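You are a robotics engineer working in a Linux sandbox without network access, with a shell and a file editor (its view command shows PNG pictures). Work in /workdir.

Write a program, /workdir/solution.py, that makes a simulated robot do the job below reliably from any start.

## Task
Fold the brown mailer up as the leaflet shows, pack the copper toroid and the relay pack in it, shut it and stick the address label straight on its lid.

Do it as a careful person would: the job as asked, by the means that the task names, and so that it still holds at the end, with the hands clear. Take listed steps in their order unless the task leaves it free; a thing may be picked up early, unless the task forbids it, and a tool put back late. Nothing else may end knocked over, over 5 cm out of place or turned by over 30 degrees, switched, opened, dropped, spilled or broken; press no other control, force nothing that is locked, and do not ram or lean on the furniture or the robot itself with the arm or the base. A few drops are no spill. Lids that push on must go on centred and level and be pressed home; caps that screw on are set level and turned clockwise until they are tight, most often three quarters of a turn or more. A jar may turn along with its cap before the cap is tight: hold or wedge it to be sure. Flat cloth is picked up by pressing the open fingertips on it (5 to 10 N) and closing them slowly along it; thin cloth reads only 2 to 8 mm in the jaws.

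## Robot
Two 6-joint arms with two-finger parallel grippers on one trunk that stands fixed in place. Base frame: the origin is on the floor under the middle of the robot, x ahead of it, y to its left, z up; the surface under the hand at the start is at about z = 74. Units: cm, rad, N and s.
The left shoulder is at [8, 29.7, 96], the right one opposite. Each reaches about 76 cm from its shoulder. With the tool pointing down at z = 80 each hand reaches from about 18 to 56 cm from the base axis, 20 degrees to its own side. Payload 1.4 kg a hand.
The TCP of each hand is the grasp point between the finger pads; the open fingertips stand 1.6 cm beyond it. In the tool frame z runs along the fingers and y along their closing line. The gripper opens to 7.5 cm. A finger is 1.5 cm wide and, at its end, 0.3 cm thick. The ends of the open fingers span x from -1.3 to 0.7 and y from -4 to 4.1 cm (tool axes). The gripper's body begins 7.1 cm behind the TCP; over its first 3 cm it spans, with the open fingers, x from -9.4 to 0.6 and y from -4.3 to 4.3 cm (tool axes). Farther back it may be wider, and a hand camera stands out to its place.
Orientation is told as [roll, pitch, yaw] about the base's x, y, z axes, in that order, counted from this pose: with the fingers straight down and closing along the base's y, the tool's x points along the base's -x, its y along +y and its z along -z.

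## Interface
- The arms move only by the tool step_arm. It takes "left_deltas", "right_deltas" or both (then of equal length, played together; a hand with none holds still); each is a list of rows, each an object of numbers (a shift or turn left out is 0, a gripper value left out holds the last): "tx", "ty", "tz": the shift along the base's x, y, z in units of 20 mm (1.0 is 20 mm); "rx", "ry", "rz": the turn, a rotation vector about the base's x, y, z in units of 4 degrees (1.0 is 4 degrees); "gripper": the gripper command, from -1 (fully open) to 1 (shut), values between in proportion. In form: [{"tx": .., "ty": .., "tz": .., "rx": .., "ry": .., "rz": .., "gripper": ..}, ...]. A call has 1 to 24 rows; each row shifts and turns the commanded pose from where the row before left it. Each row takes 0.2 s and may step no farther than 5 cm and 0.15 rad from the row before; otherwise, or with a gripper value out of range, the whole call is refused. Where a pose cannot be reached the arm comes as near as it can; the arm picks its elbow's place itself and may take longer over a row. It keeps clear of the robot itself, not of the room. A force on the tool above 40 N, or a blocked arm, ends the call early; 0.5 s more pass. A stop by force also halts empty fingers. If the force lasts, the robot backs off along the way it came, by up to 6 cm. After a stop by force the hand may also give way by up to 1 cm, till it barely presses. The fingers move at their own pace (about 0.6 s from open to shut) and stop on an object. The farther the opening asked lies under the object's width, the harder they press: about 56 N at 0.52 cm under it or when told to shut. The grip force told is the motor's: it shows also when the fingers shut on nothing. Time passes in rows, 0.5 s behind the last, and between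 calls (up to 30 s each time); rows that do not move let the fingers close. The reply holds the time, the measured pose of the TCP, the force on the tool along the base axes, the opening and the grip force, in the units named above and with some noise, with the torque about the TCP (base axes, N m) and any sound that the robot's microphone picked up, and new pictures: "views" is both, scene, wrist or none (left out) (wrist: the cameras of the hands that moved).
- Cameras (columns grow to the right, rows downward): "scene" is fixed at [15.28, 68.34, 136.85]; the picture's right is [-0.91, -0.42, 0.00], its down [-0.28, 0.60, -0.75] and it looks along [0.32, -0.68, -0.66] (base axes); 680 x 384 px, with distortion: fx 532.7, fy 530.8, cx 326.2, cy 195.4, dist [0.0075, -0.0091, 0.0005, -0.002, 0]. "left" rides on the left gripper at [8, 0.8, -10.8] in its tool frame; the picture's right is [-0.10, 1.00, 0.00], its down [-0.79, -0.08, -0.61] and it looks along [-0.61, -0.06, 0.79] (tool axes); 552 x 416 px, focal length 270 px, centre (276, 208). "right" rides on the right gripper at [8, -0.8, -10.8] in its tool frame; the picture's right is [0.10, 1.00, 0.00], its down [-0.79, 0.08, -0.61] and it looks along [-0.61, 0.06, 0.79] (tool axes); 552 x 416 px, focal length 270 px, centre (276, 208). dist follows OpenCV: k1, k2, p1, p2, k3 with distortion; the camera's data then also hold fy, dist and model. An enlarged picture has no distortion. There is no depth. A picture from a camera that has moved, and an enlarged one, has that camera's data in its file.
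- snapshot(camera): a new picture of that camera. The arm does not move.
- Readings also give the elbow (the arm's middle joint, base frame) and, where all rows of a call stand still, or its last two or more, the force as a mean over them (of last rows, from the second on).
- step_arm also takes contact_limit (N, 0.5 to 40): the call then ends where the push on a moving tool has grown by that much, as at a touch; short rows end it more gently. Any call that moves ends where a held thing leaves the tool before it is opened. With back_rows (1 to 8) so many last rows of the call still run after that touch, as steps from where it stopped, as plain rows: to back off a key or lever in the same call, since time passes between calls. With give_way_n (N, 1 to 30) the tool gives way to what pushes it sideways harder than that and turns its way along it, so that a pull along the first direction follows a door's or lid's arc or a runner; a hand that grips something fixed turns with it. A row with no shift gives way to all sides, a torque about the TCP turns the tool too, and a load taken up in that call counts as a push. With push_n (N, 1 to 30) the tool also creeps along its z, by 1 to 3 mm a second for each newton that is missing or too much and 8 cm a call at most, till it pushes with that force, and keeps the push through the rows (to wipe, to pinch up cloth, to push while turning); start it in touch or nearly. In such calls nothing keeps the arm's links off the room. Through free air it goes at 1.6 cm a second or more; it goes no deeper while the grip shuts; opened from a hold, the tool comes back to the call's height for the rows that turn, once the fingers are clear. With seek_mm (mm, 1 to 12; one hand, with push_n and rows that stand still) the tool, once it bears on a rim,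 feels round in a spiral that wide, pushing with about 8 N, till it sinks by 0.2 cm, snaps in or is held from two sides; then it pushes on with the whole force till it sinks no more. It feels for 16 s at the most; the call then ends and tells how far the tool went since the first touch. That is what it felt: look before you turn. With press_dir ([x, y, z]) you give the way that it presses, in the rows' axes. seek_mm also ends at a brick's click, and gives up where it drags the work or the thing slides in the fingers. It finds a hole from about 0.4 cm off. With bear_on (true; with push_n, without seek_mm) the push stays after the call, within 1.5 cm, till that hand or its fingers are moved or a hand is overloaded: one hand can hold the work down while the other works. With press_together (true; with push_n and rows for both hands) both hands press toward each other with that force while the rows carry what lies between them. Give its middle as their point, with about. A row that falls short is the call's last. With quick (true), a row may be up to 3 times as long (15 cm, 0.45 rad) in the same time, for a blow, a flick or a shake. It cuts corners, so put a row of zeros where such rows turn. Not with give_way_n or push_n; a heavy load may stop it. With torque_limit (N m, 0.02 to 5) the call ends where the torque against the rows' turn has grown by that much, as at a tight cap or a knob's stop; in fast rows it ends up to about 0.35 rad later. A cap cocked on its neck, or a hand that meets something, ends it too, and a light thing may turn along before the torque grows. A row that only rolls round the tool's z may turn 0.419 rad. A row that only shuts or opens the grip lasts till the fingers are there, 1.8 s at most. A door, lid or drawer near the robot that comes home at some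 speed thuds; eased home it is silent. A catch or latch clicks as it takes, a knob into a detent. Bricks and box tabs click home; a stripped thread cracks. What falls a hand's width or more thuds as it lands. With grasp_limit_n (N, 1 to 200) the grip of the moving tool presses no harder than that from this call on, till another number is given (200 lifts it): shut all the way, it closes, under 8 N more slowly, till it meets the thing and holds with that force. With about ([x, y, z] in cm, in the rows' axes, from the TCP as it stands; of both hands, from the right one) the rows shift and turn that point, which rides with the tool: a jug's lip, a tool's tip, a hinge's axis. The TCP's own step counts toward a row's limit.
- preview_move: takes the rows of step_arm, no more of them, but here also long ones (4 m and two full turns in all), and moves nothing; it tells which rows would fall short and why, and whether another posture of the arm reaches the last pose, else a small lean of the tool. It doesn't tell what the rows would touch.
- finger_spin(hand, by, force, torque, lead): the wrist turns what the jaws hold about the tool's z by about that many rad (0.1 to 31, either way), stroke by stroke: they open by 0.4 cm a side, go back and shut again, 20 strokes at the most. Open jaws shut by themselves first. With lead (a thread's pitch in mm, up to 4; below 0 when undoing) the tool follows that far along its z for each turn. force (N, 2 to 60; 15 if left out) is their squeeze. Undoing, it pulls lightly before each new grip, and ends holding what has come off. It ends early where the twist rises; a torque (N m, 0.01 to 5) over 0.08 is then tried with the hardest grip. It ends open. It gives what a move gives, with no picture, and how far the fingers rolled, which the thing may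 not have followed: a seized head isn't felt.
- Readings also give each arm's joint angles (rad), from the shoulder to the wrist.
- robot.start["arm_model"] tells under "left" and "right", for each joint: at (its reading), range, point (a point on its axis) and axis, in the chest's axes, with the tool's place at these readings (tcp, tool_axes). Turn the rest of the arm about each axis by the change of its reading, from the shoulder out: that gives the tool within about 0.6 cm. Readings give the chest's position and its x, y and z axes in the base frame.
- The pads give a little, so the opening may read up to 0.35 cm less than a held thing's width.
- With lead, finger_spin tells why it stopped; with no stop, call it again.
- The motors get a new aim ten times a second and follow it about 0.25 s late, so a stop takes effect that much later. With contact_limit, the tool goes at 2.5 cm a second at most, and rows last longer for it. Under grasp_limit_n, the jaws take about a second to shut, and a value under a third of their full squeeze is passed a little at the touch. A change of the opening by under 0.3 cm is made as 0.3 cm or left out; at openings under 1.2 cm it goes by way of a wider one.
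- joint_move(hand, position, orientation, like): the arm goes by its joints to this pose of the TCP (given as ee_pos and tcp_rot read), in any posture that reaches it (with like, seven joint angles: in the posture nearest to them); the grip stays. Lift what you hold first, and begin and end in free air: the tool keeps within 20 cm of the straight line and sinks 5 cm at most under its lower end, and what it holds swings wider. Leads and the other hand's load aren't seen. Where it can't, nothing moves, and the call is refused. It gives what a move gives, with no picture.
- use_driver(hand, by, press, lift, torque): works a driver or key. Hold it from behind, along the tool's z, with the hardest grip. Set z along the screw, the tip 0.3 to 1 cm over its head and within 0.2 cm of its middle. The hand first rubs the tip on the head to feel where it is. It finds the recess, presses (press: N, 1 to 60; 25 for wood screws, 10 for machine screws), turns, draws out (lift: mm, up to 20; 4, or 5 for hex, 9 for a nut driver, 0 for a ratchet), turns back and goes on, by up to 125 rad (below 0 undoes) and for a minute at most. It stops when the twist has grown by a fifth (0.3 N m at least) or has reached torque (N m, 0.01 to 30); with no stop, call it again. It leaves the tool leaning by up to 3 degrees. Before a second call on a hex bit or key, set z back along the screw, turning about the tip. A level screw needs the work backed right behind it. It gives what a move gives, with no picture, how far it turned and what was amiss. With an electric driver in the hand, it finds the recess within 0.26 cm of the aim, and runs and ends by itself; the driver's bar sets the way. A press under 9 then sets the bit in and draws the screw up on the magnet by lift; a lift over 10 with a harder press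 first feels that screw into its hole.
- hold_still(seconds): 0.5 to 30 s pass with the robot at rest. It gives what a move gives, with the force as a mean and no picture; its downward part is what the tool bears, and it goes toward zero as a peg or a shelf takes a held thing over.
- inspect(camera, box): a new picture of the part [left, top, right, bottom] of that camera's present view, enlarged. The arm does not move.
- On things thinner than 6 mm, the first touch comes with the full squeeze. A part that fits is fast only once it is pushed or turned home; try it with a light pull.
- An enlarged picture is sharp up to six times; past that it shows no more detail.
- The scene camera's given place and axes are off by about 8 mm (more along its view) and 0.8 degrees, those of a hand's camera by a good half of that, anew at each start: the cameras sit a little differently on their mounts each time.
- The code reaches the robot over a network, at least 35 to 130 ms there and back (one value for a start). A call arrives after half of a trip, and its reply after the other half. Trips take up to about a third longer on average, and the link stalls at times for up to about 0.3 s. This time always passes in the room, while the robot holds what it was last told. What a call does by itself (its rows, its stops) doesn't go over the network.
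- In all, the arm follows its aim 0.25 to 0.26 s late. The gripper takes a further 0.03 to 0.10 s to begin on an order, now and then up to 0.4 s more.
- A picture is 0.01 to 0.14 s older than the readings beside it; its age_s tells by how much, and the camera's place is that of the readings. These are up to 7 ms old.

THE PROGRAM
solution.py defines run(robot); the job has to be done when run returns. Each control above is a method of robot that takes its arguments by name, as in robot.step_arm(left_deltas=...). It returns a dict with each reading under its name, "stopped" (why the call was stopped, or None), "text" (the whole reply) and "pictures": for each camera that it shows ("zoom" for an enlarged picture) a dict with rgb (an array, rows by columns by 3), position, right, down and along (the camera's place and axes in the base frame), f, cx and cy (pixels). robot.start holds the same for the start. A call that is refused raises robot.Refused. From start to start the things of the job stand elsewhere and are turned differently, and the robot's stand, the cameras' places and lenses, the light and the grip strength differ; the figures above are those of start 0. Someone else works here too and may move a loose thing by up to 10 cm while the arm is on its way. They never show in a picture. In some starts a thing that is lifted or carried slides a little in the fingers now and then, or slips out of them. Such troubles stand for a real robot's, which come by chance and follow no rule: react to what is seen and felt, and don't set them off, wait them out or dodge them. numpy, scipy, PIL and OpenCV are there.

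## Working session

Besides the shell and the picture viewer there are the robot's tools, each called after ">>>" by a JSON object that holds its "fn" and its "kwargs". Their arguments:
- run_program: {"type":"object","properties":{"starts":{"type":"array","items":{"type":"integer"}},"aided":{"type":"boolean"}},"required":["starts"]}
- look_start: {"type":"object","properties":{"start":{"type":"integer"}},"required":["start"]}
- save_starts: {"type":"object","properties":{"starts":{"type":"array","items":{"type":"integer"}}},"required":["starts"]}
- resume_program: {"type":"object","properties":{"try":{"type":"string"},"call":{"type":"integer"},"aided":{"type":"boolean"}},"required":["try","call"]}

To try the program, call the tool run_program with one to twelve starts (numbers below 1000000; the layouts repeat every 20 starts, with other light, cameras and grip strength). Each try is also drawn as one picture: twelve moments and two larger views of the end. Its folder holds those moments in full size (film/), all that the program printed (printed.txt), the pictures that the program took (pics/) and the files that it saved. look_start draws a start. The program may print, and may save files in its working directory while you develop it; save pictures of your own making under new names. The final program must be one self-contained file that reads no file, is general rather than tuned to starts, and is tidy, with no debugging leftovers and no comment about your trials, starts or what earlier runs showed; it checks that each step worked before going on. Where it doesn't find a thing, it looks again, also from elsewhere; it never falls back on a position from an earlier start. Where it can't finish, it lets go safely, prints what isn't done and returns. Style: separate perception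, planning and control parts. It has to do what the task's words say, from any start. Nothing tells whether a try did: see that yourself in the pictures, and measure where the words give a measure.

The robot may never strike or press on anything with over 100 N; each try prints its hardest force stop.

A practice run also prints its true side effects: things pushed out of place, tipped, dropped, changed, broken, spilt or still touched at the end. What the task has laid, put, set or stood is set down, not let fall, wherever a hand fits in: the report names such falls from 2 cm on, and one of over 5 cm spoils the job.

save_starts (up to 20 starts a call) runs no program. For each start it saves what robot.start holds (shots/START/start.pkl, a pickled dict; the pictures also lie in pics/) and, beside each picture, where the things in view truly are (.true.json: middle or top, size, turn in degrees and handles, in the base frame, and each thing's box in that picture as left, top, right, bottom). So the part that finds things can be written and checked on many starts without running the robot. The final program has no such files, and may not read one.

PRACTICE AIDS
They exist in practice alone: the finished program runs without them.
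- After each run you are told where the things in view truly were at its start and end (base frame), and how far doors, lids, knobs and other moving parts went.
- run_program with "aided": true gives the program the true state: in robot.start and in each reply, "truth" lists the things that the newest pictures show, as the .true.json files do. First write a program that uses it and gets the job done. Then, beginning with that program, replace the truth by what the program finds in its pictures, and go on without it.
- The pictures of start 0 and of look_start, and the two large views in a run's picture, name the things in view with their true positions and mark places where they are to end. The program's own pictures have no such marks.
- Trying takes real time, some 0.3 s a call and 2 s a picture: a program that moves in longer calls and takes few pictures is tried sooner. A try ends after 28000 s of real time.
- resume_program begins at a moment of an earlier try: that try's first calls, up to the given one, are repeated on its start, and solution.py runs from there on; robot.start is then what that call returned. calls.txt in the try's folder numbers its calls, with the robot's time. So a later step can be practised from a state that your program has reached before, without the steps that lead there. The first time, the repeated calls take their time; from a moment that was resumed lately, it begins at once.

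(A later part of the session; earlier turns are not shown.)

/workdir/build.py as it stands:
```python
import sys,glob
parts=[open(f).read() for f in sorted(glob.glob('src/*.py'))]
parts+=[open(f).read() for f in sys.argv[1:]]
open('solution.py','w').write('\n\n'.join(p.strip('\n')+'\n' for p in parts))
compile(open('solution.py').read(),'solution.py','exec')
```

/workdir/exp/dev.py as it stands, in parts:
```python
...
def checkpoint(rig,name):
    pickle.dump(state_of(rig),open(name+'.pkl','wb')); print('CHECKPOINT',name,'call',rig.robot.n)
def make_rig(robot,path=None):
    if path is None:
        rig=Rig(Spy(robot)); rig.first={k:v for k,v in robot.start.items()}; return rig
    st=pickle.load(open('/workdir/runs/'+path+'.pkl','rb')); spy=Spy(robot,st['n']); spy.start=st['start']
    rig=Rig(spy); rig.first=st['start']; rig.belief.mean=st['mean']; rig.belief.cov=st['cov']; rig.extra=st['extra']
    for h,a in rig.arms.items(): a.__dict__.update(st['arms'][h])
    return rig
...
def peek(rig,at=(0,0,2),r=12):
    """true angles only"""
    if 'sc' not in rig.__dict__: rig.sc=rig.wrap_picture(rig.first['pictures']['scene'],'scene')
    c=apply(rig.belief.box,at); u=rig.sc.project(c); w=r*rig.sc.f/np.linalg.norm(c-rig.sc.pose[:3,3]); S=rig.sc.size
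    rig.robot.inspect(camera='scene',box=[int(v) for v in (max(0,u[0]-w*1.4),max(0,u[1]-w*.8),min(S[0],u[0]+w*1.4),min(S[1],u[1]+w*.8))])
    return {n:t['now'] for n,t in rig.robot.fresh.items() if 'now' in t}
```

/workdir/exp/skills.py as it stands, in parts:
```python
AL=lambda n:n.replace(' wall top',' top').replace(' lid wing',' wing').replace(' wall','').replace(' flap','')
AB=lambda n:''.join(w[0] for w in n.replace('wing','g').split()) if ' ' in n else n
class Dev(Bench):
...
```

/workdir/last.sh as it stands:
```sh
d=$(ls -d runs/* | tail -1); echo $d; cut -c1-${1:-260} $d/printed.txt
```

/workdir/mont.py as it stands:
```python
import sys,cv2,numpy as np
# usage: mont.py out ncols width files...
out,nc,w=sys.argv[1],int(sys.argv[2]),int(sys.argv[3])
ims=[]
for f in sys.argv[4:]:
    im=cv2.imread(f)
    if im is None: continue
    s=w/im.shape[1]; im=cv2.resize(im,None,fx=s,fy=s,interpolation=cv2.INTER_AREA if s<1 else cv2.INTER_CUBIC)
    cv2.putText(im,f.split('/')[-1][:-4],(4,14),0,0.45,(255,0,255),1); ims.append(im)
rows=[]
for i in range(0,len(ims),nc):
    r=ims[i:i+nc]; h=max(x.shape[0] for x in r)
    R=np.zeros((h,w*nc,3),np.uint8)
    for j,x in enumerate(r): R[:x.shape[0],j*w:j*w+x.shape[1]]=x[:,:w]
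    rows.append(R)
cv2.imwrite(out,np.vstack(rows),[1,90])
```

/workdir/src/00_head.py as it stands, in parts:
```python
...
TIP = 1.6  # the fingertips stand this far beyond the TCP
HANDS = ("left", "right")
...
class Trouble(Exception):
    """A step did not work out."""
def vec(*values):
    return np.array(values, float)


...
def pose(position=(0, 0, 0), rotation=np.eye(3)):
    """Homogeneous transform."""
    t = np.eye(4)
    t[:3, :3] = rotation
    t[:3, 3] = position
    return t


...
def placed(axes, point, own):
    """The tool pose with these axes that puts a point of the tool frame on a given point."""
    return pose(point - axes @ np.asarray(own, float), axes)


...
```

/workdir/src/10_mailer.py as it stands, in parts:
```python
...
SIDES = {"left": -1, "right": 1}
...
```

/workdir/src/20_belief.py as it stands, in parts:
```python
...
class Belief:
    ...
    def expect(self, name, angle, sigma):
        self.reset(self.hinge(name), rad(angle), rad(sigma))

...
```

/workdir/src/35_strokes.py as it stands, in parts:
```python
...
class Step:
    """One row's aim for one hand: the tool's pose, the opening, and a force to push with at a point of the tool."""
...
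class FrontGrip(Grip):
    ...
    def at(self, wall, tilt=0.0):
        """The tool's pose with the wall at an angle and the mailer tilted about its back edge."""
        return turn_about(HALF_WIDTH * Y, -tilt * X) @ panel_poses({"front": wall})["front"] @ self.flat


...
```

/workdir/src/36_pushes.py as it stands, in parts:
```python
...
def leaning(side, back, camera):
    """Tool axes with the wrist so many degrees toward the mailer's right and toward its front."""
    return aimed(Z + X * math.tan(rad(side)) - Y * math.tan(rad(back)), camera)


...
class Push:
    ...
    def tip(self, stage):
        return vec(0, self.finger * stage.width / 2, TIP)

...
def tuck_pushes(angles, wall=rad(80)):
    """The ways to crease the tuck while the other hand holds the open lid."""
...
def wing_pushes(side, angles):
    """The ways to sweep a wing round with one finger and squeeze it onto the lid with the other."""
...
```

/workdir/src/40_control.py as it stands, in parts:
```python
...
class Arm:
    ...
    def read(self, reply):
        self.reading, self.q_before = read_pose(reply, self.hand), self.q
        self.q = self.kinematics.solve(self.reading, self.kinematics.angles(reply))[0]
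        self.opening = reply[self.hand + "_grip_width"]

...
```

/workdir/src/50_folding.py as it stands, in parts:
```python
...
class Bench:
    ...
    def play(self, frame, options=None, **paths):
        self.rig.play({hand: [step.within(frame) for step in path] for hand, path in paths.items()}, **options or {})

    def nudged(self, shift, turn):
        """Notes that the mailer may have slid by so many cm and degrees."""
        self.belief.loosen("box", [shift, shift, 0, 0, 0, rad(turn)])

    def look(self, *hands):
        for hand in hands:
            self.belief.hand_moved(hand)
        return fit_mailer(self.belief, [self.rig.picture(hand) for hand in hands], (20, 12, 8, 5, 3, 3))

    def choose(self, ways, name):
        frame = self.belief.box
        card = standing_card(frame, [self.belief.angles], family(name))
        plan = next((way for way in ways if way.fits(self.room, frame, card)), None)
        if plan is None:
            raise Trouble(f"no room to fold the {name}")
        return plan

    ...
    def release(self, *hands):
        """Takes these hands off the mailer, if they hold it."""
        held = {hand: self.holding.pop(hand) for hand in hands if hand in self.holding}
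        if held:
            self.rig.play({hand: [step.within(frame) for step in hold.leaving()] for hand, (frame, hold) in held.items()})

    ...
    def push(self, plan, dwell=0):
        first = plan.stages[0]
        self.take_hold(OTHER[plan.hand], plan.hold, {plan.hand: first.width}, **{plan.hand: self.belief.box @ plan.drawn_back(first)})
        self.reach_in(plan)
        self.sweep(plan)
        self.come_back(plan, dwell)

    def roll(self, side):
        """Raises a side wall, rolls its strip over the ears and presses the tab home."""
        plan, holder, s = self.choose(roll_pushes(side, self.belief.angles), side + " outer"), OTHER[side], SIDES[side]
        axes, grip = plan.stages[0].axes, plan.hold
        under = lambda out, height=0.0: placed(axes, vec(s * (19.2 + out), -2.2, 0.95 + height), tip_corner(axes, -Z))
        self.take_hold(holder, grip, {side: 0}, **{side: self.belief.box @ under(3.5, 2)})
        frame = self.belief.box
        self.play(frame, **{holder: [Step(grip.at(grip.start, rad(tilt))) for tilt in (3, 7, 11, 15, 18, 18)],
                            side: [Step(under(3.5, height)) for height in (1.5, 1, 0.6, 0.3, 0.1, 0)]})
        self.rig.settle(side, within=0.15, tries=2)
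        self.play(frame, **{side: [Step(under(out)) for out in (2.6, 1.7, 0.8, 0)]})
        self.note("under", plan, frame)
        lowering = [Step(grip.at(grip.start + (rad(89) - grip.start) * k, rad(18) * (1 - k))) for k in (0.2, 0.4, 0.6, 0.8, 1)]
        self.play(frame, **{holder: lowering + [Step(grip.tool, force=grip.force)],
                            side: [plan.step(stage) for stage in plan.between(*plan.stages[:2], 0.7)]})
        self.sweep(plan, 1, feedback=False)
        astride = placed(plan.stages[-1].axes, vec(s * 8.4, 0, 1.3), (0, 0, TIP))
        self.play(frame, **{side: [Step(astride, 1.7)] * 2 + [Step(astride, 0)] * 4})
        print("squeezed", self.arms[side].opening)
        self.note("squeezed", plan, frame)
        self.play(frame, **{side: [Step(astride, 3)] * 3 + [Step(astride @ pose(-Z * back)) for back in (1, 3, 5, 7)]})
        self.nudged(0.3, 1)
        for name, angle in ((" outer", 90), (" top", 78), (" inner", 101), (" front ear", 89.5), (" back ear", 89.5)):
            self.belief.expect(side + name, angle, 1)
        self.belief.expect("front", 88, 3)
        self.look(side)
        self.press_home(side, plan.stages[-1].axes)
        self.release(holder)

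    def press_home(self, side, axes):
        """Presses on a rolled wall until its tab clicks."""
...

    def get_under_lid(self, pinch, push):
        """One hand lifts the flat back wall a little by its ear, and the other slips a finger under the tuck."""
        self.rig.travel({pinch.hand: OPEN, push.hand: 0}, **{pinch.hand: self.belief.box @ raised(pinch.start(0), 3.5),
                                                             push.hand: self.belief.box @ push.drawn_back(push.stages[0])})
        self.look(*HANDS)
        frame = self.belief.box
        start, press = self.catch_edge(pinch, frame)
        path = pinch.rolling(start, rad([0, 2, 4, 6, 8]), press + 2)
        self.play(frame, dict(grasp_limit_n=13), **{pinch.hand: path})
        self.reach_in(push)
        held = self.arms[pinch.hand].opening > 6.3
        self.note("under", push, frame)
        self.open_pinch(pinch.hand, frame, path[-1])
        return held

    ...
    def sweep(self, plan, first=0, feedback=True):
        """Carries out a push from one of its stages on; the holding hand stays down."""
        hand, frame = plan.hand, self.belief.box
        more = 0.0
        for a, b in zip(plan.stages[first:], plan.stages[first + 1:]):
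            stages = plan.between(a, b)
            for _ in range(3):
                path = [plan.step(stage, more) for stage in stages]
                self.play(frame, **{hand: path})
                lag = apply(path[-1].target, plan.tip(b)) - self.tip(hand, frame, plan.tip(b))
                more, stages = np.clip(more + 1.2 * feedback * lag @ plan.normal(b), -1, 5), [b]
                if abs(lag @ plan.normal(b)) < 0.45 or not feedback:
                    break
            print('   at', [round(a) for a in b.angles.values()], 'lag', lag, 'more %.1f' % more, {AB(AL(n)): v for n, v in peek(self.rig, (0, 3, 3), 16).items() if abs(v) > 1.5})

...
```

```bash
cd /workdir; cat > exp/e45.py <<'E'
def run(robot):
    rig=make_rig(robot,'077_start14/left_rolled'); b=Dev(rig); A=lambda:rig.belief.angles
    b.press_home('left',leaning(0,25,-Y)); b.look('left'); checkpoint(rig,'clicked')
    p=b.choose(tuck_pushes(A()),'tuck'); b.push(p,6); b.release(*HANDS); b.look(*HANDS); checkpoint(rig,'tuck')
    for side in HANDS:
        p=b.choose(wing_pushes(side,A()),side+' wing'); b.push(p,2); b.release(*HANDS); b.look(*HANDS); checkpoint(rig,side+'_wing')
E
python3 - <<'E'
s=open('/workdir/src/50_folding.py').read()
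s=s.replace("{AB(AL(n)): v for n, v in peek(self.rig, (0, 3, 3), 16).items() if abs(v) > 1.5})","{AB(AL(n)): round(v) for n, v in peek(self.rig, (0, 3, 6), 16).items() if AL(n) in list(b.angles) + ['back', 'lid']})")
open('/workdir/src/50_folding.py','w').write(s)
E
python3 build.py exp/dev.py exp/skills.py exp/e45.py
```

```text
(no output)
```

>>> {"fn": "resume_program", "kwargs": {"try": "077_start14", "call": 295, "aided": true}}

```text
start 14: the program crashed; ended at 448 s after 12 calls; force stops 0; side effects: none; picture: runs/078_start14/film.png
truly, at the start (base frame, cm): brown mailer middle [38.2, 2.4, 74.1], turned -85.0 degrees; copper toroid middle [48.5, 26.3, 74.8], turned 20.0 degrees; brown mailer inside top [38.6, 2.4, 74.3], turned -85.0 degrees; relay pack middle [32.5, 27.2, 74.8], turned -124.0 degrees; address label middle [57.9, -29.0, 81.6], turned -109.0 degrees; brown mailer left wall top middle [36.9, 17.1, 74.1], turned to -0.0 degrees (shut 90.0, open 0.0); brown mailer left inner wall middle [36.7, 20.1, 74.1], turned to -0.0 degrees (shut 90.0, open 0.0); brown mailer left outer wall middle [37.2, 14.0, 74.1], turned to -0.0 degrees (shut 90.0, open 0.0); brown mailer right front ear middle [32.0, -8.7, 74.1], turned to -0.0 degrees (shut 90.0, open 0.0); brown mailer left front ear middle [30.2, 12.1, 74.1], turned to -0.0 degrees (shut 90.0, open 0.0); brown mailer front wall middle [31.0, 1.7, 74.1], turned to 0.0 degrees (shut 90.0, open 0.0); brown mailer left back ear middle [44.5, 13.4, 74.1], turned to 0.0 degrees (shut 90.0, open 0.0); brown mailer right outer wall middle [39.3, -9.2, 74.1], turned to -0.0 degrees (shut 90.0, open 0.0); brown mailer right wall top middle [39.5, -12.4, 74.1], turned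 to -0.0 degrees (shut 90.0, open 0.0); brown mailer right inner wall middle [39.8, -15.4, 74.1], turned to -0.0 degrees (shut 90.0, open 0.0); brown mailer left lid wing middle [51.8, 13.3, 74.1], turned to 0.0 degrees (shut 90.0, open 0.0)
truly, at the end (base frame, cm): brown mailer middle [40.5, -0.7, 74.1], turned -89.0 degrees; copper toroid middle [48.5, 26.3, 74.8], turned 20.0 degrees; brown mailer inside top [40.9, -0.7, 74.3], turned -89.0 degrees; relay pack middle [32.5, 27.2, 74.8], turned -124.0 degrees; address label middle [57.9, -29.0, 81.6], turned -109.0 degrees; brown mailer left wall top middle [40.3, 7.8, 79.9], turned to 70.4 degrees (shut 90.0, open 0.0); brown mailer right wall top middle [40.7, -9.2, 79.7], turned to 94.6 degrees (shut 90.0, open 0.0); brown mailer right front ear middle [38.0, -9.3, 76.8], turned to 89.3 degrees (shut 90.0, open 0.0); brown mailer left inner wall middle [40.3, 7.4, 77.3], turned to 106.9 degrees (shut 90.0, open 0.0); brown mailer left outer wall middle [40.3, 8.1, 77.0], turned to 89.6 degrees (shut 90.0, open 0.0); brown mailer left front ear middle [37.7, 7.7, 76.8], turned to 89.4 degrees (shut 90.0, open 0.0); brown mailer right inner wall middle [40.7, -8.9, 77.0], turned to 84.6 degrees (shut 90.0, open 0.0); brown mailer left back ear middle [44.2, 7.9, 77.4], turned to 89.2 degrees (shut 90.0, open 0.0); brown mailer right outer wall middle [40.7, -9.6, 77.0], turned to 89.5 degrees (shut 90.0, open 0.0); brown mailer left lid wing middle [49.0, 9.2, 83.2], turned to 0.0 degrees (shut 90.0, open 0.0); brown mailer front wall middle [35.9, -0.8, 76.9], turned to 88.5 degrees (shut 90.0, open 0.0)
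truly, parts that move: brown mailer left wall top turns from 90 (shut) to 0 (open) degrees: -0 at the start, -0 to 98.3 on the way, 70.4 at the end; brown mailer left inner wall turns from 90 (shut) to 0 (open) degrees: -0 at the start, -0.1 to 110.5 on the way, 106.9 at the end; brown mailer left outer wall turns from 90 (shut) to 0 (open) degrees: -0 at the start, -0 to 90.5 on the way, 89.6 at the end; brown mailer right front ear turns from 90 (shut) to 0 (open) degrees: -0 at the start, -0 to 90.2 on the way, 89.3 at the end; brown mailer left front ear turns from 90 (shut) to 0 (open) degrees: -0 at the start, -0 to 90.2 on the way, 89.4 at the end; brown mailer front wall turns from 90 (shut) to 0 (open) degrees: 0 at the start, 0 to 90.4 on the way, 88.5 at the end; brown mailer left back ear turns from 90 (shut) to 0 (open) degrees: 0 at the start, 0 to 90.1 on the way, 89.2 at the end; brown mailer right outer wall turns from 90 (shut) to 0 (open) degrees: -0 at the start, -0 to 90.5 on the way, 89.5 at the end
Traceback (most recent call last):
  File "solution.py", line 1778, in run
    b.press_home('left',leaning(0,25,-Y)); b.look('left'); checkpoint(rig,'clicked')
    ~~~~~~~~~~~~^^^^^^^^^^^^^^^^^^^^^^^^^
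  File "solution.py", line 1591, in press_home
    raise Trouble(f"the {side} wall's tab did not click")
<run_path>.Trouble: the left wall's tab did not click
```

```bash
cd /workdir; cat > exp/e46.py <<'E'
def run(robot):
    rig=make_rig(robot,'077_start14/left_rolled'); b=Dev(rig); A=lambda:rig.belief.angles; side='left'; s=-1; F=rig.belief.box
    axes=leaning(0,25,-Y); at=lambda z:placed(axes,vec(s*8.5,0,z),(0,0,TIP))
    def rep(t): T=peek(rig,(s*8,0,3),8); print(t,'w',rig.arms[side].opening,rig.reply[side+'_finger_force'],rig.reply[side+'_wrist_force'],'tip',b.tip(side,F),{AB(AL(n)):v for n,v in T.items() if AL(n) in ('left top','left inner','left outer')})
    b.play(F,**{side:[Step(at(z),3) for z in (8.5,8,7,6,5,4,3,2.4,2.4)]}); rep('astride')
    for lim in (6,10):
        b.play(F,dict(grasp_limit_n=lim),**{side:[Step(at(2.4),0)]*7}); rep('sq%d'%lim)
        for f in (8,16,22):
            b.play(F,**{side:[Step(at(2.4),0,-Z*f)]*3}); rep('down%d'%f)
        b.play(F,**{side:[Step(at(2.0),0)]*2+[Step(at(2.2),3)]*3}); rep('open')
E
python3 build.py exp/dev.py exp/skills.py exp/e46.py
```

```text
(no output)
```

>>> {"fn": "resume_program", "kwargs": {"try": "077_start14", "call": 295, "aided": true}}

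```text
start 14: the program ran to its end; ended at 448 s after 22 calls; force stops 0; side effects: none; picture: runs/079_start14/film.png
truly, at the start (base frame, cm): brown mailer middle [38.2, 2.4, 74.1], turned -85.0 degrees; copper toroid middle [48.5, 26.3, 74.8], turned 20.0 degrees; brown mailer inside top [38.6, 2.4, 74.3], turned -85.0 degrees; relay pack middle [32.5, 27.2, 74.8], turned -124.0 degrees; address label middle [57.9, -29.0, 81.6], turned -109.0 degrees; brown mailer left wall top middle [36.9, 17.1, 74.1], turned to -0.0 degrees (shut 90.0, open 0.0); brown mailer left inner wall middle [36.7, 20.1, 74.1], turned to -0.0 degrees (shut 90.0, open 0.0); brown mailer left outer wall middle [37.2, 14.0, 74.1], turned to -0.0 degrees (shut 90.0, open 0.0); brown mailer right front ear middle [32.0, -8.7, 74.1], turned to -0.0 degrees (shut 90.0, open 0.0); brown mailer left front ear middle [30.2, 12.1, 74.1], turned to -0.0 degrees (shut 90.0, open 0.0); brown mailer front wall middle [31.0, 1.7, 74.1], turned to 0.0 degrees (shut 90.0, open 0.0); brown mailer left back ear middle [44.5, 13.4, 74.1], turned to 0.0 degrees (shut 90.0, open 0.0); brown mailer right outer wall middle [39.3, -9.2, 74.1], turned to -0.0 degrees (shut 90.0, open 0.0); brown mailer right wall top middle [39.5, -12.4, 74.1], turned to -0.0 degrees (shut 90.0, open 0.0); brown mailer right inner wall middle [39.8, -15.4, 74.1], turned to -0.0 degrees (shut 90.0, open 0.0); brown mailer left lid wing middle [51.8, 13.3, 74.1], turned to 0.0 degrees (shut 90.0, open 0.0)
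truly, at the end (base frame, cm): brown mailer middle [39.5, -0.1, 74.1], turned -89.0 degrees; copper toroid middle [48.5, 26.3, 74.8], turned 20.0 degrees; brown mailer inside top [39.9, -0.1, 74.3], turned -89.0 degrees; relay pack middle [32.5, 27.2, 74.8], turned -124.0 degrees; address label middle [57.9, -29.0, 81.6], turned -109.0 degrees; brown mailer left inner wall middle [39.3, 8.1, 77.1], turned to 91.9 degrees (shut 90.0, open 0.0); brown mailer left outer wall middle [39.3, 8.8, 77.0], turned to 89.5 degrees (shut 90.0, open 0.0); brown mailer left wall top middle [39.3, 8.5, 79.8], turned to 87.3 degrees (shut 90.0, open 0.0); brown mailer left front ear middle [36.7, 8.4, 76.8], turned to 89.3 degrees (shut 90.0, open 0.0); brown mailer left back ear middle [43.2, 8.5, 77.4], turned to 89.1 degrees (shut 90.0, open 0.0); brown mailer right wall top middle [39.6, -8.6, 79.7], turned to 94.6 degrees (shut 90.0, open 0.0); brown mailer right inner wall middle [39.6, -8.2, 77.0], turned to 84.6 degrees (shut 90.0, open 0.0); brown mailer right outer wall middle [39.6, -8.9, 77.0], turned to 89.5 degrees (shut 90.0, open 0.0); brown mailer front wall middle [34.9, -0.1, 76.9], turned to 89.2 degrees (shut 90.0, open 0.0); brown mailer right back ear middle [43.5, -8.5, 77.4], turned to 89.2 degrees (shut 90.0, open 0.0); brown mailer back wall middle [45.2, 0.0, 76.7], turned to 65.5 degrees (shut 90.0, open 0.0)
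truly, parts that move: brown mailer left wall top turns from 90 (shut) to 0 (open) degrees: -0 at the start, -0 to 89.8 on the way, 87.3 at the end; brown mailer left inner wall turns from 90 (shut) to 0 (open) degrees: -0 at the start, -0 to 110.6 on the way, 91.9 at the end; brown mailer left outer wall turns from 90 (shut) to 0 (open) degrees: -0 at the start, -0 to 90.4 on the way, 89.5 at the end; brown mailer right front ear turns from 90 (shut) to 0 (open) degrees: -0 at the start, -0 to -0 on the way, -0 at the end; brown mailer left front ear turns from 90 (shut) to 0 (open) degrees: -0 at the start, -0 to 89.8 on the way, 89.3 at the end; brown mailer front wall turns from 90 (shut) to 0 (open) degrees: 0 at the start, 0 to 89.2 on the way, 89.2 at the end; brown mailer left back ear turns from 90 (shut) to 0 (open) degrees: 0 at the start, 0 to 89.9 on the way, 89.1 at the end; brown mailer right outer wall turns from 90 (shut) to 0 (open) degrees: -0 at the start, -0 to 89.5 on the way, 89.5 at the end
astride w 2.99 0.1 [0.7, -0.3, 3.3] tip [-8.58 -0.12  2.68] {'li': 107.5, 'lo': 89.7, 'lt': 70.1}
sq6 w 0.87 50.7 [0.0, 1.0, 3.7] tip [-8.58 -0.12  2.64] {'li': 110.6, 'lo': 90.0, 'lt': 69.5}
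down8 w 0.93 10.2 [2.2, -0.5, 11.9] tip [-8.55 -0.31  2.46] {'li': 106.0, 'lo': 89.8, 'lt': 74.2}
   [302] heard: click
down16 w 0.93 5.7 [2.2, 0.1, 12.6] tip [-9.46 -2.09  0.39] {'lo': 90.3, 'li': 90.8, 'lt': 89.8}
down22 w 0.93 5.3 [0.0, 0.6, 12.7] tip [-9.47 -2.1   0.36] {'lo': 90.4, 'li': 90.7, 'lt': 89.8}
open w 3.02 0.2 [0.4, 0.8, -3.5] tip [-9.09 -0.87  1.39] {'li': 90.6, 'lo': 89.4, 'lt': 88.6}
sq10 w 0.87 34.3 [0.6, 0.7, -0.2] tip [-8.95 -0.69  1.7 ] {'li': 92.2, 'lo': 89.6, 'lt': 88.4}
down8 w 0.87 34.5 [2.6, -0.8, 10.2] tip [-8.9  -0.96  1.53] {'li': 92.2, 'lo': 89.9, 'lt': 88.4}
down16 w 0.87 34.8 [0.0, 0.3, 17.6] tip [-8.98 -1.24  1.35] {'li': 92.2, 'lo': 90.0, 'lt': 88.4}
down22 w 0.87 34.1 [0.9, 0.1, 19.2] tip [-8.98 -1.29  1.32] {'li': 92.2, 'lo': 90.0, 'lt': 88.4}
open w 2.99 0.1 [-3.0, 1.4, -2.7] tip [-8.85 -0.63  1.74] {'li': 91.9, 'lo': 89.5, 'lt': 87.3}
```

```bash
cd /workdir; python3 - <<'E'
s=open('src/50_folding.py').read()
old=s[s.index("        astride = placed(plan.stages[-1].axes"):s.index("    def get_under_lid")]
new='''        self.seat_tab(side, frame, plan.stages[-1].axes)
        self.release(holder)
        self.nudged(0.4, 1.5)
        for name in (" outer", " top", " inner", " front ear", " back ear"):
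            self.belief.expect(side + name, 89.5, 1)
        self.belief.expect("front", 88, 3)

    def seat_tab(self, side, frame, axes):
        """Squeezes a rolled wall and strokes it downward until its tab clicks."""
        astride, clicks = placed(axes, vec(SIDES[side] * 8.4, 0, 1.4), (0, 0, TIP)), self.rig.clicks
        self.play(frame, **{side: [Step(astride, 1.7)] * 2 + [Step(astride, 0)] * 4})
        for width, press in ((0.87, 13), (0.83, 18), (0.9, 13), (0.8, 22)):
            self.play(frame, **{side: [Step(astride, 0, -Z * press)] * 2 + [Step(astride, width, -Z * press)] * 4})
            print("stroked", self.arms[side].opening, self.rig.reply[side + "_finger_force"], self.tip(side, frame), self.rig.clicks - clicks)
            if self.rig.clicks > clicks:
                break
            self.play(frame, **{side: [Step(astride, 1.3)] * 3 + [Step(astride, 0)] * 3})
        self.play(frame, **{side: [Step(astride, 3)] * 3 + [Step(astride @ pose(-Z * back)) for back in (1, 3, 5, 7)]})
        if self.rig.clicks == clicks:
            raise Trouble(f"the {side} wall's tab did not click")

'''
s=s.replace(old,new)
open('src/50_folding.py','w').write(s)
E
cat > exp/e45.py <<'E'
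def run(robot):
    rig=make_rig(robot,'070_start14/moved'); b=Dev(rig); A=lambda:rig.belief.angles
    for side in ('right','left'):
        b.roll(side); b.look(*HANDS); checkpoint(rig,side+'_rolled')
    p=b.choose(tuck_pushes(A()),'tuck'); b.push(p,6); b.release(*HANDS); b.look(*HANDS); checkpoint(rig,'tuck')
    for side in HANDS:
        p=b.choose(wing_pushes(side,A()),side+' wing'); b.push(p,2); b.release(*HANDS); b.look(*HANDS); checkpoint(rig,side+'_wing')
E
python3 build.py exp/dev.py exp/skills.py exp/e45.py
```

```text
(no output)
```

>>> {"fn": "resume_program", "kwargs": {"try": "070_start14", "call": 221, "aided": true}}

```text
start 14: the program crashed; ended at 375 s after 28 calls; force stops 1, the hardest at 40 N; side effects: order is still touched; order front is still touched; picture: runs/080_start14/film.png
truly, at the start (base frame, cm): brown mailer middle [38.2, 2.4, 74.1], turned -85.0 degrees; copper toroid middle [48.5, 26.3, 74.8], turned 20.0 degrees; brown mailer inside top [38.6, 2.4, 74.3], turned -85.0 degrees; relay pack middle [32.5, 27.2, 74.8], turned -124.0 degrees; address label middle [57.9, -29.0, 81.6], turned -109.0 degrees; brown mailer left wall top middle [36.9, 17.1, 74.1], turned to -0.0 degrees (shut 90.0, open 0.0); brown mailer left inner wall middle [36.7, 20.1, 74.1], turned to -0.0 degrees (shut 90.0, open 0.0); brown mailer left outer wall middle [37.2, 14.0, 74.1], turned to -0.0 degrees (shut 90.0, open 0.0); brown mailer right front ear middle [32.0, -8.7, 74.1], turned to -0.0 degrees (shut 90.0, open 0.0); brown mailer left front ear middle [30.2, 12.1, 74.1], turned to -0.0 degrees (shut 90.0, open 0.0); brown mailer front wall middle [31.0, 1.7, 74.1], turned to 0.0 degrees (shut 90.0, open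 0.0); brown mailer left back ear middle [44.5, 13.4, 74.1], turned to 0.0 degrees (shut 90.0, open 0.0); brown mailer right outer wall middle [39.3, -9.2, 74.1], turned to -0.0 degrees (shut 90.0, open 0.0); brown mailer right wall top middle [39.5, -12.4, 74.1], turned to -0.0 degrees (shut 90.0, open 0.0); brown mailer right inner wall middle [39.8, -15.4, 74.1], turned to -0.0 degrees (shut 90.0, open 0.0); brown mailer left lid wing middle [51.8, 13.3, 74.1], turned to 0.0 degrees (shut 90.0, open 0.0)
truly, at the end (base frame, cm): brown mailer middle [39.7, -0.6, 74.1], turned -89.0 degrees; copper toroid middle [48.5, 26.3, 74.8], turned 20.0 degrees; brown mailer inside top [40.1, -0.6, 74.3], turned -89.0 degrees; relay pack middle [32.5, 27.2, 74.8], turned -124.0 degrees; address label middle [57.9, -29.0, 81.6], turned -109.0 degrees; brown mailer right front ear middle [37.3, -9.2, 76.8], turned to 89.4 degrees (shut 90.0, open 0.0); brown mailer right outer wall middle [39.9, -9.5, 77.0], turned to 89.6 degrees (shut 90.0, open 0.0); brown mailer right inner wall middle [39.9, -8.6, 77.3], turned to 106.1 degrees (shut 90.0, open 0.0); brown mailer right wall top middle [39.9, -9.2, 79.9], turned to 69.9 degrees (shut 90.0, open 0.0); brown mailer left front ear middle [36.9, 7.9, 76.8], turned to 86.7 degrees (shut 90.0, open 0.0); brown mailer front wall middle [35.1, -0.7, 76.9], turned to 89.7 degrees (shut 90.0, open 0.0); brown mailer right back ear middle [43.8, -9.0, 77.4], turned to 89.2 degrees (shut 90.0, open 0.0); brown mailer left outer wall middle [39.4, 11.0, 74.2], turned to 0.7 degrees (shut 90.0, open 0.0); brown mailer left back ear middle [43.3, 8.1, 77.4], turned to 87.4 degrees (shut 90.0, open 0.0); brown mailer back wall middle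 [45.4, -0.5, 76.7], turned to 65.5 degrees (shut 90.0, open 0.0); brown mailer left wall top middle [39.3, 14.2, 74.2], turned to 0.8 degrees (shut 90.0, open 0.0)
truly, parts that move: brown mailer left wall top turns from 90 (shut) to 0 (open) degrees: -0 at the start, -0 to 0.8 on the way, 0.8 at the end; brown mailer left inner wall turns from 90 (shut) to 0 (open) degrees: -0 at the start, -0.1 to -0 on the way, -0.1 at the end; brown mailer left outer wall turns from 90 (shut) to 0 (open) degrees: -0 at the start, -0 to 0.7 on the way, 0.7 at the end; brown mailer right front ear turns from 90 (shut) to 0 (open) degrees: -0 at the start, -0 to 90.4 on the way, 89.4 at the end; brown mailer left front ear turns from 90 (shut) to 0 (open) degrees: -0 at the start, -0 to 86.7 on the way, 86.7 at the end; brown mailer front wall turns from 90 (shut) to 0 (open) degrees: 0 at the start, 0 to 89.8 on the way, 89.7 at the end; brown mailer left back ear turns from 90 (shut) to 0 (open) degrees: 0 at the start, 0 to 87.4 on the way, 87.4 at the end; brown mailer right outer wall turns from 90 (shut) to 0 (open) degrees: -0 at the start, -0 to 90.5 on the way, 89.6 at the end
6 lwt=0 rbe=89 rfe=89 row=2
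   at [40, 22, 10] lag [-0.29  0.29  0.29] more 0.0 {'ri': 11, 'rt': 32, 'ro': 28, 'back': 65}
   at [65, 22, 10] lag [-0.31  0.59  0.57] more 0.0 {'ri': 8, 'rt': 27, 'ro': 56, 'back': 65}
   at [88, 24, 10] lag [-0.34  0.47  0.35] more 0.0 {'ri': 6, 'rt': 24, 'ro': 84, 'back': 65}
   at [92, 48, 12] lag [-0.37  0.31  0.26] more 0.0 {'ri': 12, 'rt': 48, 'ro': 90, 'back': 65}
   at [91, 76, 12] lag [0.25 0.2  0.12] more 0.0 {'rt': 80, 'ri': 12, 'ro': 90, 'back': 65}
   at [90, 96, 20] lag [-0.22  0.23 -0.01] more 0.0 {'rt': 98, 'ri': 25, 'ro': 89, 'back': 65}
   at [90, 96, 48] lag [-0.15  0.01  0.09] more 0.0 {'ro': 89, 'ri': 55, 'rt': 98, 'back': 65}
   at [90, 90, 70] lag [ 0.45 -0.04 -0.19] more 0.0 {'ri': 62, 'ro': 89, 'rt': 98, 'back': 65}
   [249] stopped in row 4 (right hand): the force on the tool passed its limit at 40 N (the readings are from after the stop); the commanded pose is now the measured one
stopped: stopped in row 4 (right hand): the force on the tool passed its limit at 40 N (the readings are from after the stop); the commanded pose is now the measured one
Traceback (most recent call last):
  File "solution.py", line 1773, in run
    b.roll(side); b.look(*HANDS); checkpoint(rig,side+'_rolled')
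    ~~~~~~^^^^^^
  File "solution.py", line 1566, in roll
    self.seat_tab(side, frame, plan.stages[-1].axes)
    ~~~~~~~~~~~~~^^^^^^^^^^^^^^^^^^^^^^^^^^^^^^^^^^^
  File "solution.py", line 1578, in seat_tab
    self.play(frame, **{side: [Step(astride, 0, -Z * press)] * 2 + [Step(astride, width, -Z * press)] * 4})
    ~~~~~~~~~^^^^^^^^^^^^^^^^^^^^^^^^^^^^^^^^^^^^^^^^^^^^^^^^^^^^^^^^^^^^^^^^^^^^^^^^^^^^^^^^^^^^^^^^^^^^^^
  File "solution.py", line 1399, in play
    self.rig.play({hand: [step.within(frame) for step in path] for hand, path in paths.items()}, **options or {})
    ~~~~~~~~~~~~~^^^^^^^^^^^^^^^^^^^^^^^^^^^^^^^^^^^^^^^^^^^^^^^^^^^^^^^^^^^^^^^^^^^^^^^^^^^^^^^^^^^^^^^^^^^^^^^^
  File "solution.py", line 1328, in play
    played = self.send({hand: self.arms[hand].rows([path[min(i, len(path) - 1)] for i in part])
  File "solution.py", line 1319, in send
    raise Trouble("a hand was stopped")
<run_path>.Trouble: a hand was stopped
```

```bash
cd /workdir; ./last.sh 200 | grep -v "^   at .*'[lr]i'"
```

```text
runs/080_start14
1 look n 135 box 39.59 -1.27 -89.2 true [39.8, -1.2, 74.2] -89.0 0 back=64/63 front=71/70 lbe=87/87 lfe=86/86 lt=0/1 rfe=89/89 t 345.7
2 under [39.5, -0.6, 75.5] -89.0 15 bw=65 fw=75 lbe=87 lfe=86 lwt=0 rbe=89 rfe=89 row=2
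   [249] stopped in row 4 (right hand): the force on the tool passed its limit at 40 N (the readings are from after the stop); the commanded pose is now the measured one
stopped: stopped in row 4 (right hand): the force on the tool passed its limit at 40 N (the readings are from after the stop); the commanded pose is now the measured one
Traceback (most recent call last):
  File "solution.py", line 1773, in run
    b.roll(side); b.look(*HANDS); checkpoint(rig,side+'_rolled')
    ~~~~~~^^^^^^
  File "solution.py", line 1566, in roll
    self.seat_tab(side, frame, plan.stages[-1].axes)
    ~~~~~~~~~~~~~^^^^^^^^^^^^^^^^^^^^^^^^^^^^^^^^^^^
  File "solution.py", line 1578, in seat_tab
    self.play(frame, **{side: [Step(astride, 0, -Z * press)] * 2 + [Step(astride, width, -Z * press)] * 4})
    ~~~~~~~~~^^^^^^^^^^^^^^^^^^^^^^^^^^^^^^^^^^^^^^^^^^^^^^^^^^^^^^^^^^^^^^^^^^^^^^^^^^^^^^^^^^^^^^^^^^^^^^
  File "solution.py", line 1399, in play
    self.rig.play({hand: [step.within(frame) for step in path] for hand, path in paths.items()}, **options or {})
    ~~~~~~~~~~~~~^^^^^^^^^^^^^^^^^^^^^^^^^^^^^^^^^^^^^^^^^^^^^^^^^^^^^^^^^^^^^^^^^^^^^^^^^^^^^^^^^^^^^^^^^^^^^^^^
  File "solution.py", line 1328, in play
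    played = self.send({hand: self.arms[hand].rows([path[min(i, len(path) - 1)] for i in part])
  File "solution.py", line 1319, in send
    raise Trouble("a hand was stopped")
<run_path>.Trouble: a hand was stopped
```

```bash
cd /workdir; python3 - <<'E'
s=open('src/50_folding.py').read()
old=s[s.index("        astride, clicks = placed(axes"):s.index("        if self.rig.clicks == clicks:")]
new='''        astride, clicks = lambda z: placed(axes, vec(SIDES[side] * 8.4, 0, z), (0, 0, TIP)), self.rig.clicks
        self.play(frame, **{side: [Step(astride(1.6), 1.7)] * 2 + [Step(astride(1.9), 0)] * 4})
        for squeeze in (6, 7.5, 5):
            self.play(frame, dict(grasp_limit_n=squeeze), **{side: [Step(astride(1.9), 0)] * 6})
            print("light", self.arms[side].opening, self.rig.reply[side + "_finger_force"], self.tip(side, frame))
            self.play(frame, **{side: [Step(astride(z), 0, -Z * squeeze * k) for z, k in ((1.6, 0.3), (1.3, 0.6), (1, 0.9), (0.7, 1.2), (0.7, 1.2))]})
            print("stroked", self.arms[side].opening, self.rig.reply[side + "_finger_force"], self.tip(side, frame), self.rig.clicks - clicks, self.rig.reply[side + "_wrist_force"])
            self.play(frame, dict(grasp_limit_n=200), **{side: [Step(astride(1.2), 0)] + [Step(astride(1.2), 1.6)] * 3})
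            if self.rig.clicks > clicks:
                break
            self.play(frame, **{side: [Step(astride(1.9), 1.6)] * 2 + [Step(astride(1.9), 0)] * 4})
        self.play(frame, **{side: [Step(astride(1.4) @ pose(-Z * back), 3) for back in (0, 1, 3, 5, 7)]})
'''
s=s.replace(old,new)
open('src/50_folding.py','w').write(s)
E
python3 build.py exp/dev.py exp/skills.py exp/e45.py
```

```text
(no output)
```

>>> {"fn": "resume_program", "kwargs": {"try": "070_start14", "call": 221, "aided": true}}

```text
start 14: the program crashed; ended at 506 s after 129 calls; force stops 1, the hardest at 40 N; side effects: order left inner is still touched; order lid is still touched; picture: runs/081_start14/film.png
truly, at the start (base frame, cm): brown mailer middle [38.2, 2.4, 74.1], turned -85.0 degrees; copper toroid middle [48.5, 26.3, 74.8], turned 20.0 degrees; brown mailer inside top [38.6, 2.4, 74.3], turned -85.0 degrees; relay pack middle [32.5, 27.2, 74.8], turned -124.0 degrees; address label middle [57.9, -29.0, 81.6], turned -109.0 degrees; brown mailer left wall top middle [36.9, 17.1, 74.1], turned to -0.0 degrees (shut 90.0, open 0.0); brown mailer left inner wall middle [36.7, 20.1, 74.1], turned to -0.0 degrees (shut 90.0, open 0.0); brown mailer left outer wall middle [37.2, 14.0, 74.1], turned to -0.0 degrees (shut 90.0, open 0.0); brown mailer right front ear middle [32.0, -8.7, 74.1], turned to -0.0 degrees (shut 90.0, open 0.0); brown mailer left front ear middle [30.2, 12.1, 74.1], turned to -0.0 degrees (shut 90.0, open 0.0); brown mailer front wall middle [31.0, 1.7, 74.1], turned to 0.0 degrees (shut 90.0, open 0.0); brown mailer left back ear middle [44.5, 13.4, 74.1], turned to 0.0 degrees (shut 90.0, open 0.0); brown mailer right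 outer wall middle [39.3, -9.2, 74.1], turned to -0.0 degrees (shut 90.0, open 0.0); brown mailer right wall top middle [39.5, -12.4, 74.1], turned to -0.0 degrees (shut 90.0, open 0.0); brown mailer right inner wall middle [39.8, -15.4, 74.1], turned to -0.0 degrees (shut 90.0, open 0.0); brown mailer left lid wing middle [51.8, 13.3, 74.1], turned to 0.0 degrees (shut 90.0, open 0.0)
truly, at the end (base frame, cm): brown mailer middle [29.9, 6.3, 83.8], turned 166.0 degrees; copper toroid middle [48.5, 26.3, 74.8], turned 20.0 degrees; brown mailer inside top [30.3, 6.3, 83.9], turned 166.0 degrees; relay pack middle [32.5, 27.2, 74.8], turned -124.0 degrees; address label middle [57.9, -29.0, 81.6], turned -109.0 degrees; brown mailer left wall top middle [34.3, 10.8, 75.8], turned to 90.8 degrees (shut 90.0, open 0.0); brown mailer left inner wall middle [33.0, 8.4, 76.0], turned to 88.5 degrees (shut 90.0, open 0.0); brown mailer left outer wall middle [33.1, 8.3, 75.3], turned to 89.5 degrees (shut 90.0, open 0.0); brown mailer left back ear middle [36.4, 7.0, 76.5], turned to 89.2 degrees (shut 90.0, open 0.0); brown mailer front wall middle [27.1, 10.8, 82.9], turned to 89.3 degrees (shut 90.0, open 0.0); brown mailer left lid wing middle [43.2, 10.5, 76.7], turned to 3.2 degrees (shut 90.0, open 0.0); brown mailer back wall middle [35.8, 6.2, 85.2], turned to 69.0 degrees (shut 90.0, open 0.0); brown mailer lid middle [41.1, 11.0, 86.2], turned to -1.1 degrees (shut 90.0, open 0.0); brown mailer right inner wall middle [29.3, 9.3, 91.8], turned to 87.0 degrees (shut 90.0, open 0.0); brown mailer right wall top middle [30.4, 11.8, 92.4], turned to 92.3 degrees (shut 90.0, open 0.0); brown mailer right front ear middle [26.8, 10.3, 91.6], turned to 89.3 degrees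 (shut 90.0, open 0.0)
truly, parts that move: brown mailer left wall top turns from 90 (shut) to 0 (open) degrees: -0 at the start, -0 to 98.9 on the way, 90.8 at the end; brown mailer left inner wall turns from 90 (shut) to 0 (open) degrees: -0 at the start, -0.1 to 111.9 on the way, 88.5 at the end; brown mailer left outer wall turns from 90 (shut) to 0 (open) degrees: -0 at the start, -0 to 90.5 on the way, 89.5 at the end; brown mailer right front ear turns from 90 (shut) to 0 (open) degrees: -0 at the start, -0 to 90.4 on the way, 89.3 at the end; brown mailer left front ear turns from 90 (shut) to 0 (open) degrees: -0 at the start, -0 to 90.2 on the way, 89.3 at the end; brown mailer front wall turns from 90 (shut) to 0 (open) degrees: 0 at the start, 0 to 90.8 on the way, 89.3 at the end; brown mailer left back ear turns from 90 (shut) to 0 (open) degrees: 0 at the start, 0 to 90.8 on the way, 89.2 at the end; brown mailer right outer wall turns from 90 (shut) to 0 (open) degrees: -0 at the start, -0 to 90.5 on the way, 89.5 at the end
 14}
   at [90, 95] lag [-0.04  0.11 -0.09] more -1.0 {'lg': 7}
   at [88, 125] lag [ 0.14  0.23 -0.01] more -0.7 {'lg': 4, 'lid': -2}
   at [88, 150] lag [0.15 0.31 0.06] more -0.3 {'lg': 7, 'lid': -2}
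   at [88, 168] lag [0.16 0.27 0.03] more 0.1 {'lg': 9, 'lid': -2}
11 pushed [37.7, -0.4, 74.1] -89.0 0 lbe=89 llw=8 lwt=82 lid=-1 rbe=90 rfe=89 riw=87 rlw=1 row=89 rwt=92 tf=3
12 look n 199 box 37.69 -0.25 -89.7 true [37.7, -0.5, 74.1] -90.0 0 front=89/88 lbe=89/89 lo=89/89 lt=82/80 lg=1/1 rbe=89/89 rfe=89/89 ri=86/87 ro=89/89 rt=92/92 rg=1/1 t 487.0
CHECKPOINT left_wing call 339
13 look n 58 box 37.62 -0.32 -89.7 true [37.7, -0.5, 74.1] -90.0 0 back=71/72 front=89/88 lbe=89/89 lfe=89/89 li=97/97 lo=89/89 lt=82/82 lg=1/0 lid=-1/-1 rbe=89/89 rg=1/1 t 496.1
   at [92, 5] lag [-0.16  0.01  0.43] more 0.0 {'rg': 12}
   at [92, 35] lag [-0.24 -0.05  0.32] more 0.2 {'rg': 16}
   [350] stopped in row 4 (left hand): the force on the tool passed its limit at 40 N (the readings are from after the stop); the commanded pose is now the measured one
stopped: stopped in row 4 (left hand): the force on the tool passed its limit at 40 N (the readings are from after the stop); the commanded pose is now the measured one
Traceback (most recent call last):
  File "solution.py", line 1779, in run
    p=b.choose(wing_pushes(side,A()),side+' wing'); b.push(p,2); b.release(*HANDS); b.look(*HANDS); checkpoint(rig,side+'_wing')
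                                                    ~~~~~~^^^^^
  File "solution.py", line 1547, in push
    self.sweep(plan)
    ~~~~~~~~~~^^^^^^
  File "solution.py", line 1618, in sweep
    self.play(frame, **{hand: path})
    ~~~~~~~~~^^^^^^^^^^^^^^^^^^^^^^^
  File "solution.py", line 1399, in play
    self.rig.play({hand: [step.within(frame) for step in path] for hand, path in paths.items()}, **options or {})
    ~~~~~~~~~~~~~^^^^^^^^^^^^^^^^^^^^^^^^^^^^^^^^^^^^^^^^^^^^^^^^^^^^^^^^^^^^^^^^^^^^^^^^^^^^^^^^^^^^^^^^^^^^^^^^
  File "solution.py", line 1328, in play
    played = self.send({hand: self.arms[hand].rows([path[min(i, len(path) - 1)] for i in part])
  File "solution.py", line 1319, in send
    raise Trouble("a hand was stopped")
<run_path>.Trouble: a hand was stopped
```

```bash
cd /workdir; ./last.sh 200 | grep -v "^   at .*'[lr]i'" | grep -v '^  File\|^    '
```

```text
runs/081_start14
1 look n 145 box 39.59 -1.28 -89.1 true [39.8, -1.2, 74.2] -89.0 0 back=64/63 front=71/71 lbe=87/87 lfe=86/86 lt=0/1 rfe=89/89 t 345.5
2 under [39.6, -0.6, 75.5] -89.0 15 bw=64 fw=75 lbe=87 lfe=86 lwt=0 rbe=89 rfe=89 row=2
light 0.93 9.3 [ 7.97 -0.02  2.05]
   [250] heard: click
stroked 0.96 5.8 [ 8.05 -0.1   0.54] 1 [-0.7, 1.7, 8.8]
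   CHEAT box [39.59 -1.28] -89.1
3 look n 80 box 39.65 -0.70 -88.5 true [39.9, -0.7, 74.1] -88.0 0 front=89/88 lbe=87/87 lfe=86/86 lo=0/0 lt=0/1 rbe=89/89 rfe=89/89 ri=93/93 ro=89/87 rt=85/85 rg=-1/-1 t 382.0
CHECKPOINT right_rolled call 255
4 look n 166 box 39.66 -0.66 -88.4 true [39.9, -0.7, 74.1] -88.0 0 back=65/64 front=89/88 lo=0/0 lt=0/1 rbe=89/89 rfe=89/89 ri=93/93 ro=89/89 rt=85/85 rg=-1/-1 t 387.7
5 under [39.3, -1.0, 75.7] -89.0 18 bw=65 fw=90 lfe=86 low=1 rbe=89 rfe=89 riw=93 row=89 rwt=85
light 0.9 10.4 [-8.36  0.14  2.03]
   [284] heard: click
stroked 0.96 7.8 [-8.32 -0.03  0.95] 1 [-1.2, -0.6, 12.3]
6 look n 69 box 39.83 -0.83 -89.8 true [40.1, -0.9, 74.1] -89.0 0 front=89/88 lbe=89/89 lfe=89/89 li=97/97 lo=89/89 lt=82/82 rbe=89/89 rfe=89/89 ri=93/93 ro=89/89 rt=85/85 t 424.3
CHECKPOINT left_rolled call 289
7 look n 78 box 39.86 -0.84 -89.9 true [40.1, -0.9, 74.1] -89.0 0 back=65/64 lbe=89/89 lt=82/82 rbe=89/89 rfe=89/89 ri=93/93 ro=89/89 rt=85/85 rg=-1/-1 tuck=1/1 t 429.6
   at [20] lag [0.48 0.1  1.47] more -0.4 {'tuck': 9, 'lid': 4, 'back': 71}
   at [50] lag [ 0.76 -0.98  1.18] more -0.5 {'tuck': 12, 'lid': 4, 'back': 72}
   at [80] lag [ 0.74 -2.05  0.25] more 1.4 {'tuck': 16, 'lid': 5, 'back': 73}
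   at [112] lag [ 0.87 -2.64  0.48] more -1.0 {'tuck': 14, 'lid': 5, 'back': 73}
8 pushed [37.4, -0.5, 74.2] -87.0 0 bw=73 lbe=89 lid=4 rbe=89 rfe=89 riw=93 rlw=1 row=89 rwt=85 tf=12
   CHEAT box [39.86 -0.84] -89.9
9 look n 101 box 37.56 -0.23 -89.1 true [37.7, -0.3, 74.1] -89.0 0 back=73/73 lt=82/82 lid=0/1 rbe=89/89 rfe=89/89 ri=93/93 ro=89/88 rt=85/85 rg=1/0 tuck=3/2 t 456.9
CHECKPOINT tuck call 312
10 look n 93 box 37.56 -0.24 -88.9 true [37.7, -0.3, 74.1] -89.0 0 back=73/73 front=89/88 lbe=89/89 lid=0/1 rbe=89/89 rfe=89/89 ri=93/93 ro=89/88 rt=85/85 rg=1/1 t 462.4
   at [92, 5] lag [-0.04  0.29  0.68] more -1.0 {'lg': 14}
   at [92, 35] lag [-0.06  0.47  0.61] more -1.0 {'lg': 14}
   at [92, 65] lag [-0.13  0.25  0.01] more -1.0 {'lg': 14}
   at [90, 95] lag [-0.04  0.11 -0.09] more -1.0 {'lg': 7}
   at [88, 125] lag [ 0.14  0.23 -0.01] more -0.7 {'lg': 4, 'lid': -2}
   at [88, 150] lag [0.15 0.31 0.06] more -0.3 {'lg': 7, 'lid': -2}
   at [88, 168] lag [0.16 0.27 0.03] more 0.1 {'lg': 9, 'lid': -2}
11 pushed [37.7, -0.4, 74.1] -89.0 0 lbe=89 llw=8 lwt=82 lid=-1 rbe=90 rfe=89 riw=87 rlw=1 row=89 rwt=92 tf=3
12 look n 199 box 37.69 -0.25 -89.7 true [37.7, -0.5, 74.1] -90.0 0 front=89/88 lbe=89/89 lo=89/89 lt=82/80 lg=1/1 rbe=89/89 rfe=89/89 ri=86/87 ro=89/89 rt=92/92 rg=1/1 t 487.0
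CHECKPOINT left_wing call 339
13 look n 58 box 37.62 -0.32 -89.7 true [37.7, -0.5, 74.1] -90.0 0 back=71/72 front=89/88 lbe=89/89 lfe=89/89 li=97/97 lo=89/89 lt=82/82 lg=1/0 lid=-1/-1 rbe=89/89 rg=1/1 t 496.1
   at [92, 5] lag [-0.16  0.01  0.43] more 0.0 {'rg': 12}
   at [92, 35] lag [-0.24 -0.05  0.32] more 0.2 {'rg': 16}
   [350] stopped in row 4 (left hand): the force on the tool passed its limit at 40 N (the readings are from after the stop); the commanded pose is now the measured one
stopped: stopped in row 4 (left hand): the force on the tool passed its limit at 40 N (the readings are from after the stop); the commanded pose is now the measured one
Traceback (most recent call last):
<run_path>.Trouble: a hand was stopped
```

```bash
cd /workdir; cd runs/081_start14; ls film | tr '\n' ' '; cd ../..; python3 mont.py v/a.jpg 3 620 runs/081_start14/s08*.png runs/081_start14/s11*.png runs/081_start14/film/0[6-9]* runs/081_start14/film/1[01]* runs/081_start14/s07*right.png
```

```text
00_340s.png 01_360s.png 02_360s.png 03_380s.png 04_402s.png 05_424s.png 06_424s.png 07_453s.png 08_477s.png 09_503s.png 10_503s.png 11_506s.png 
```

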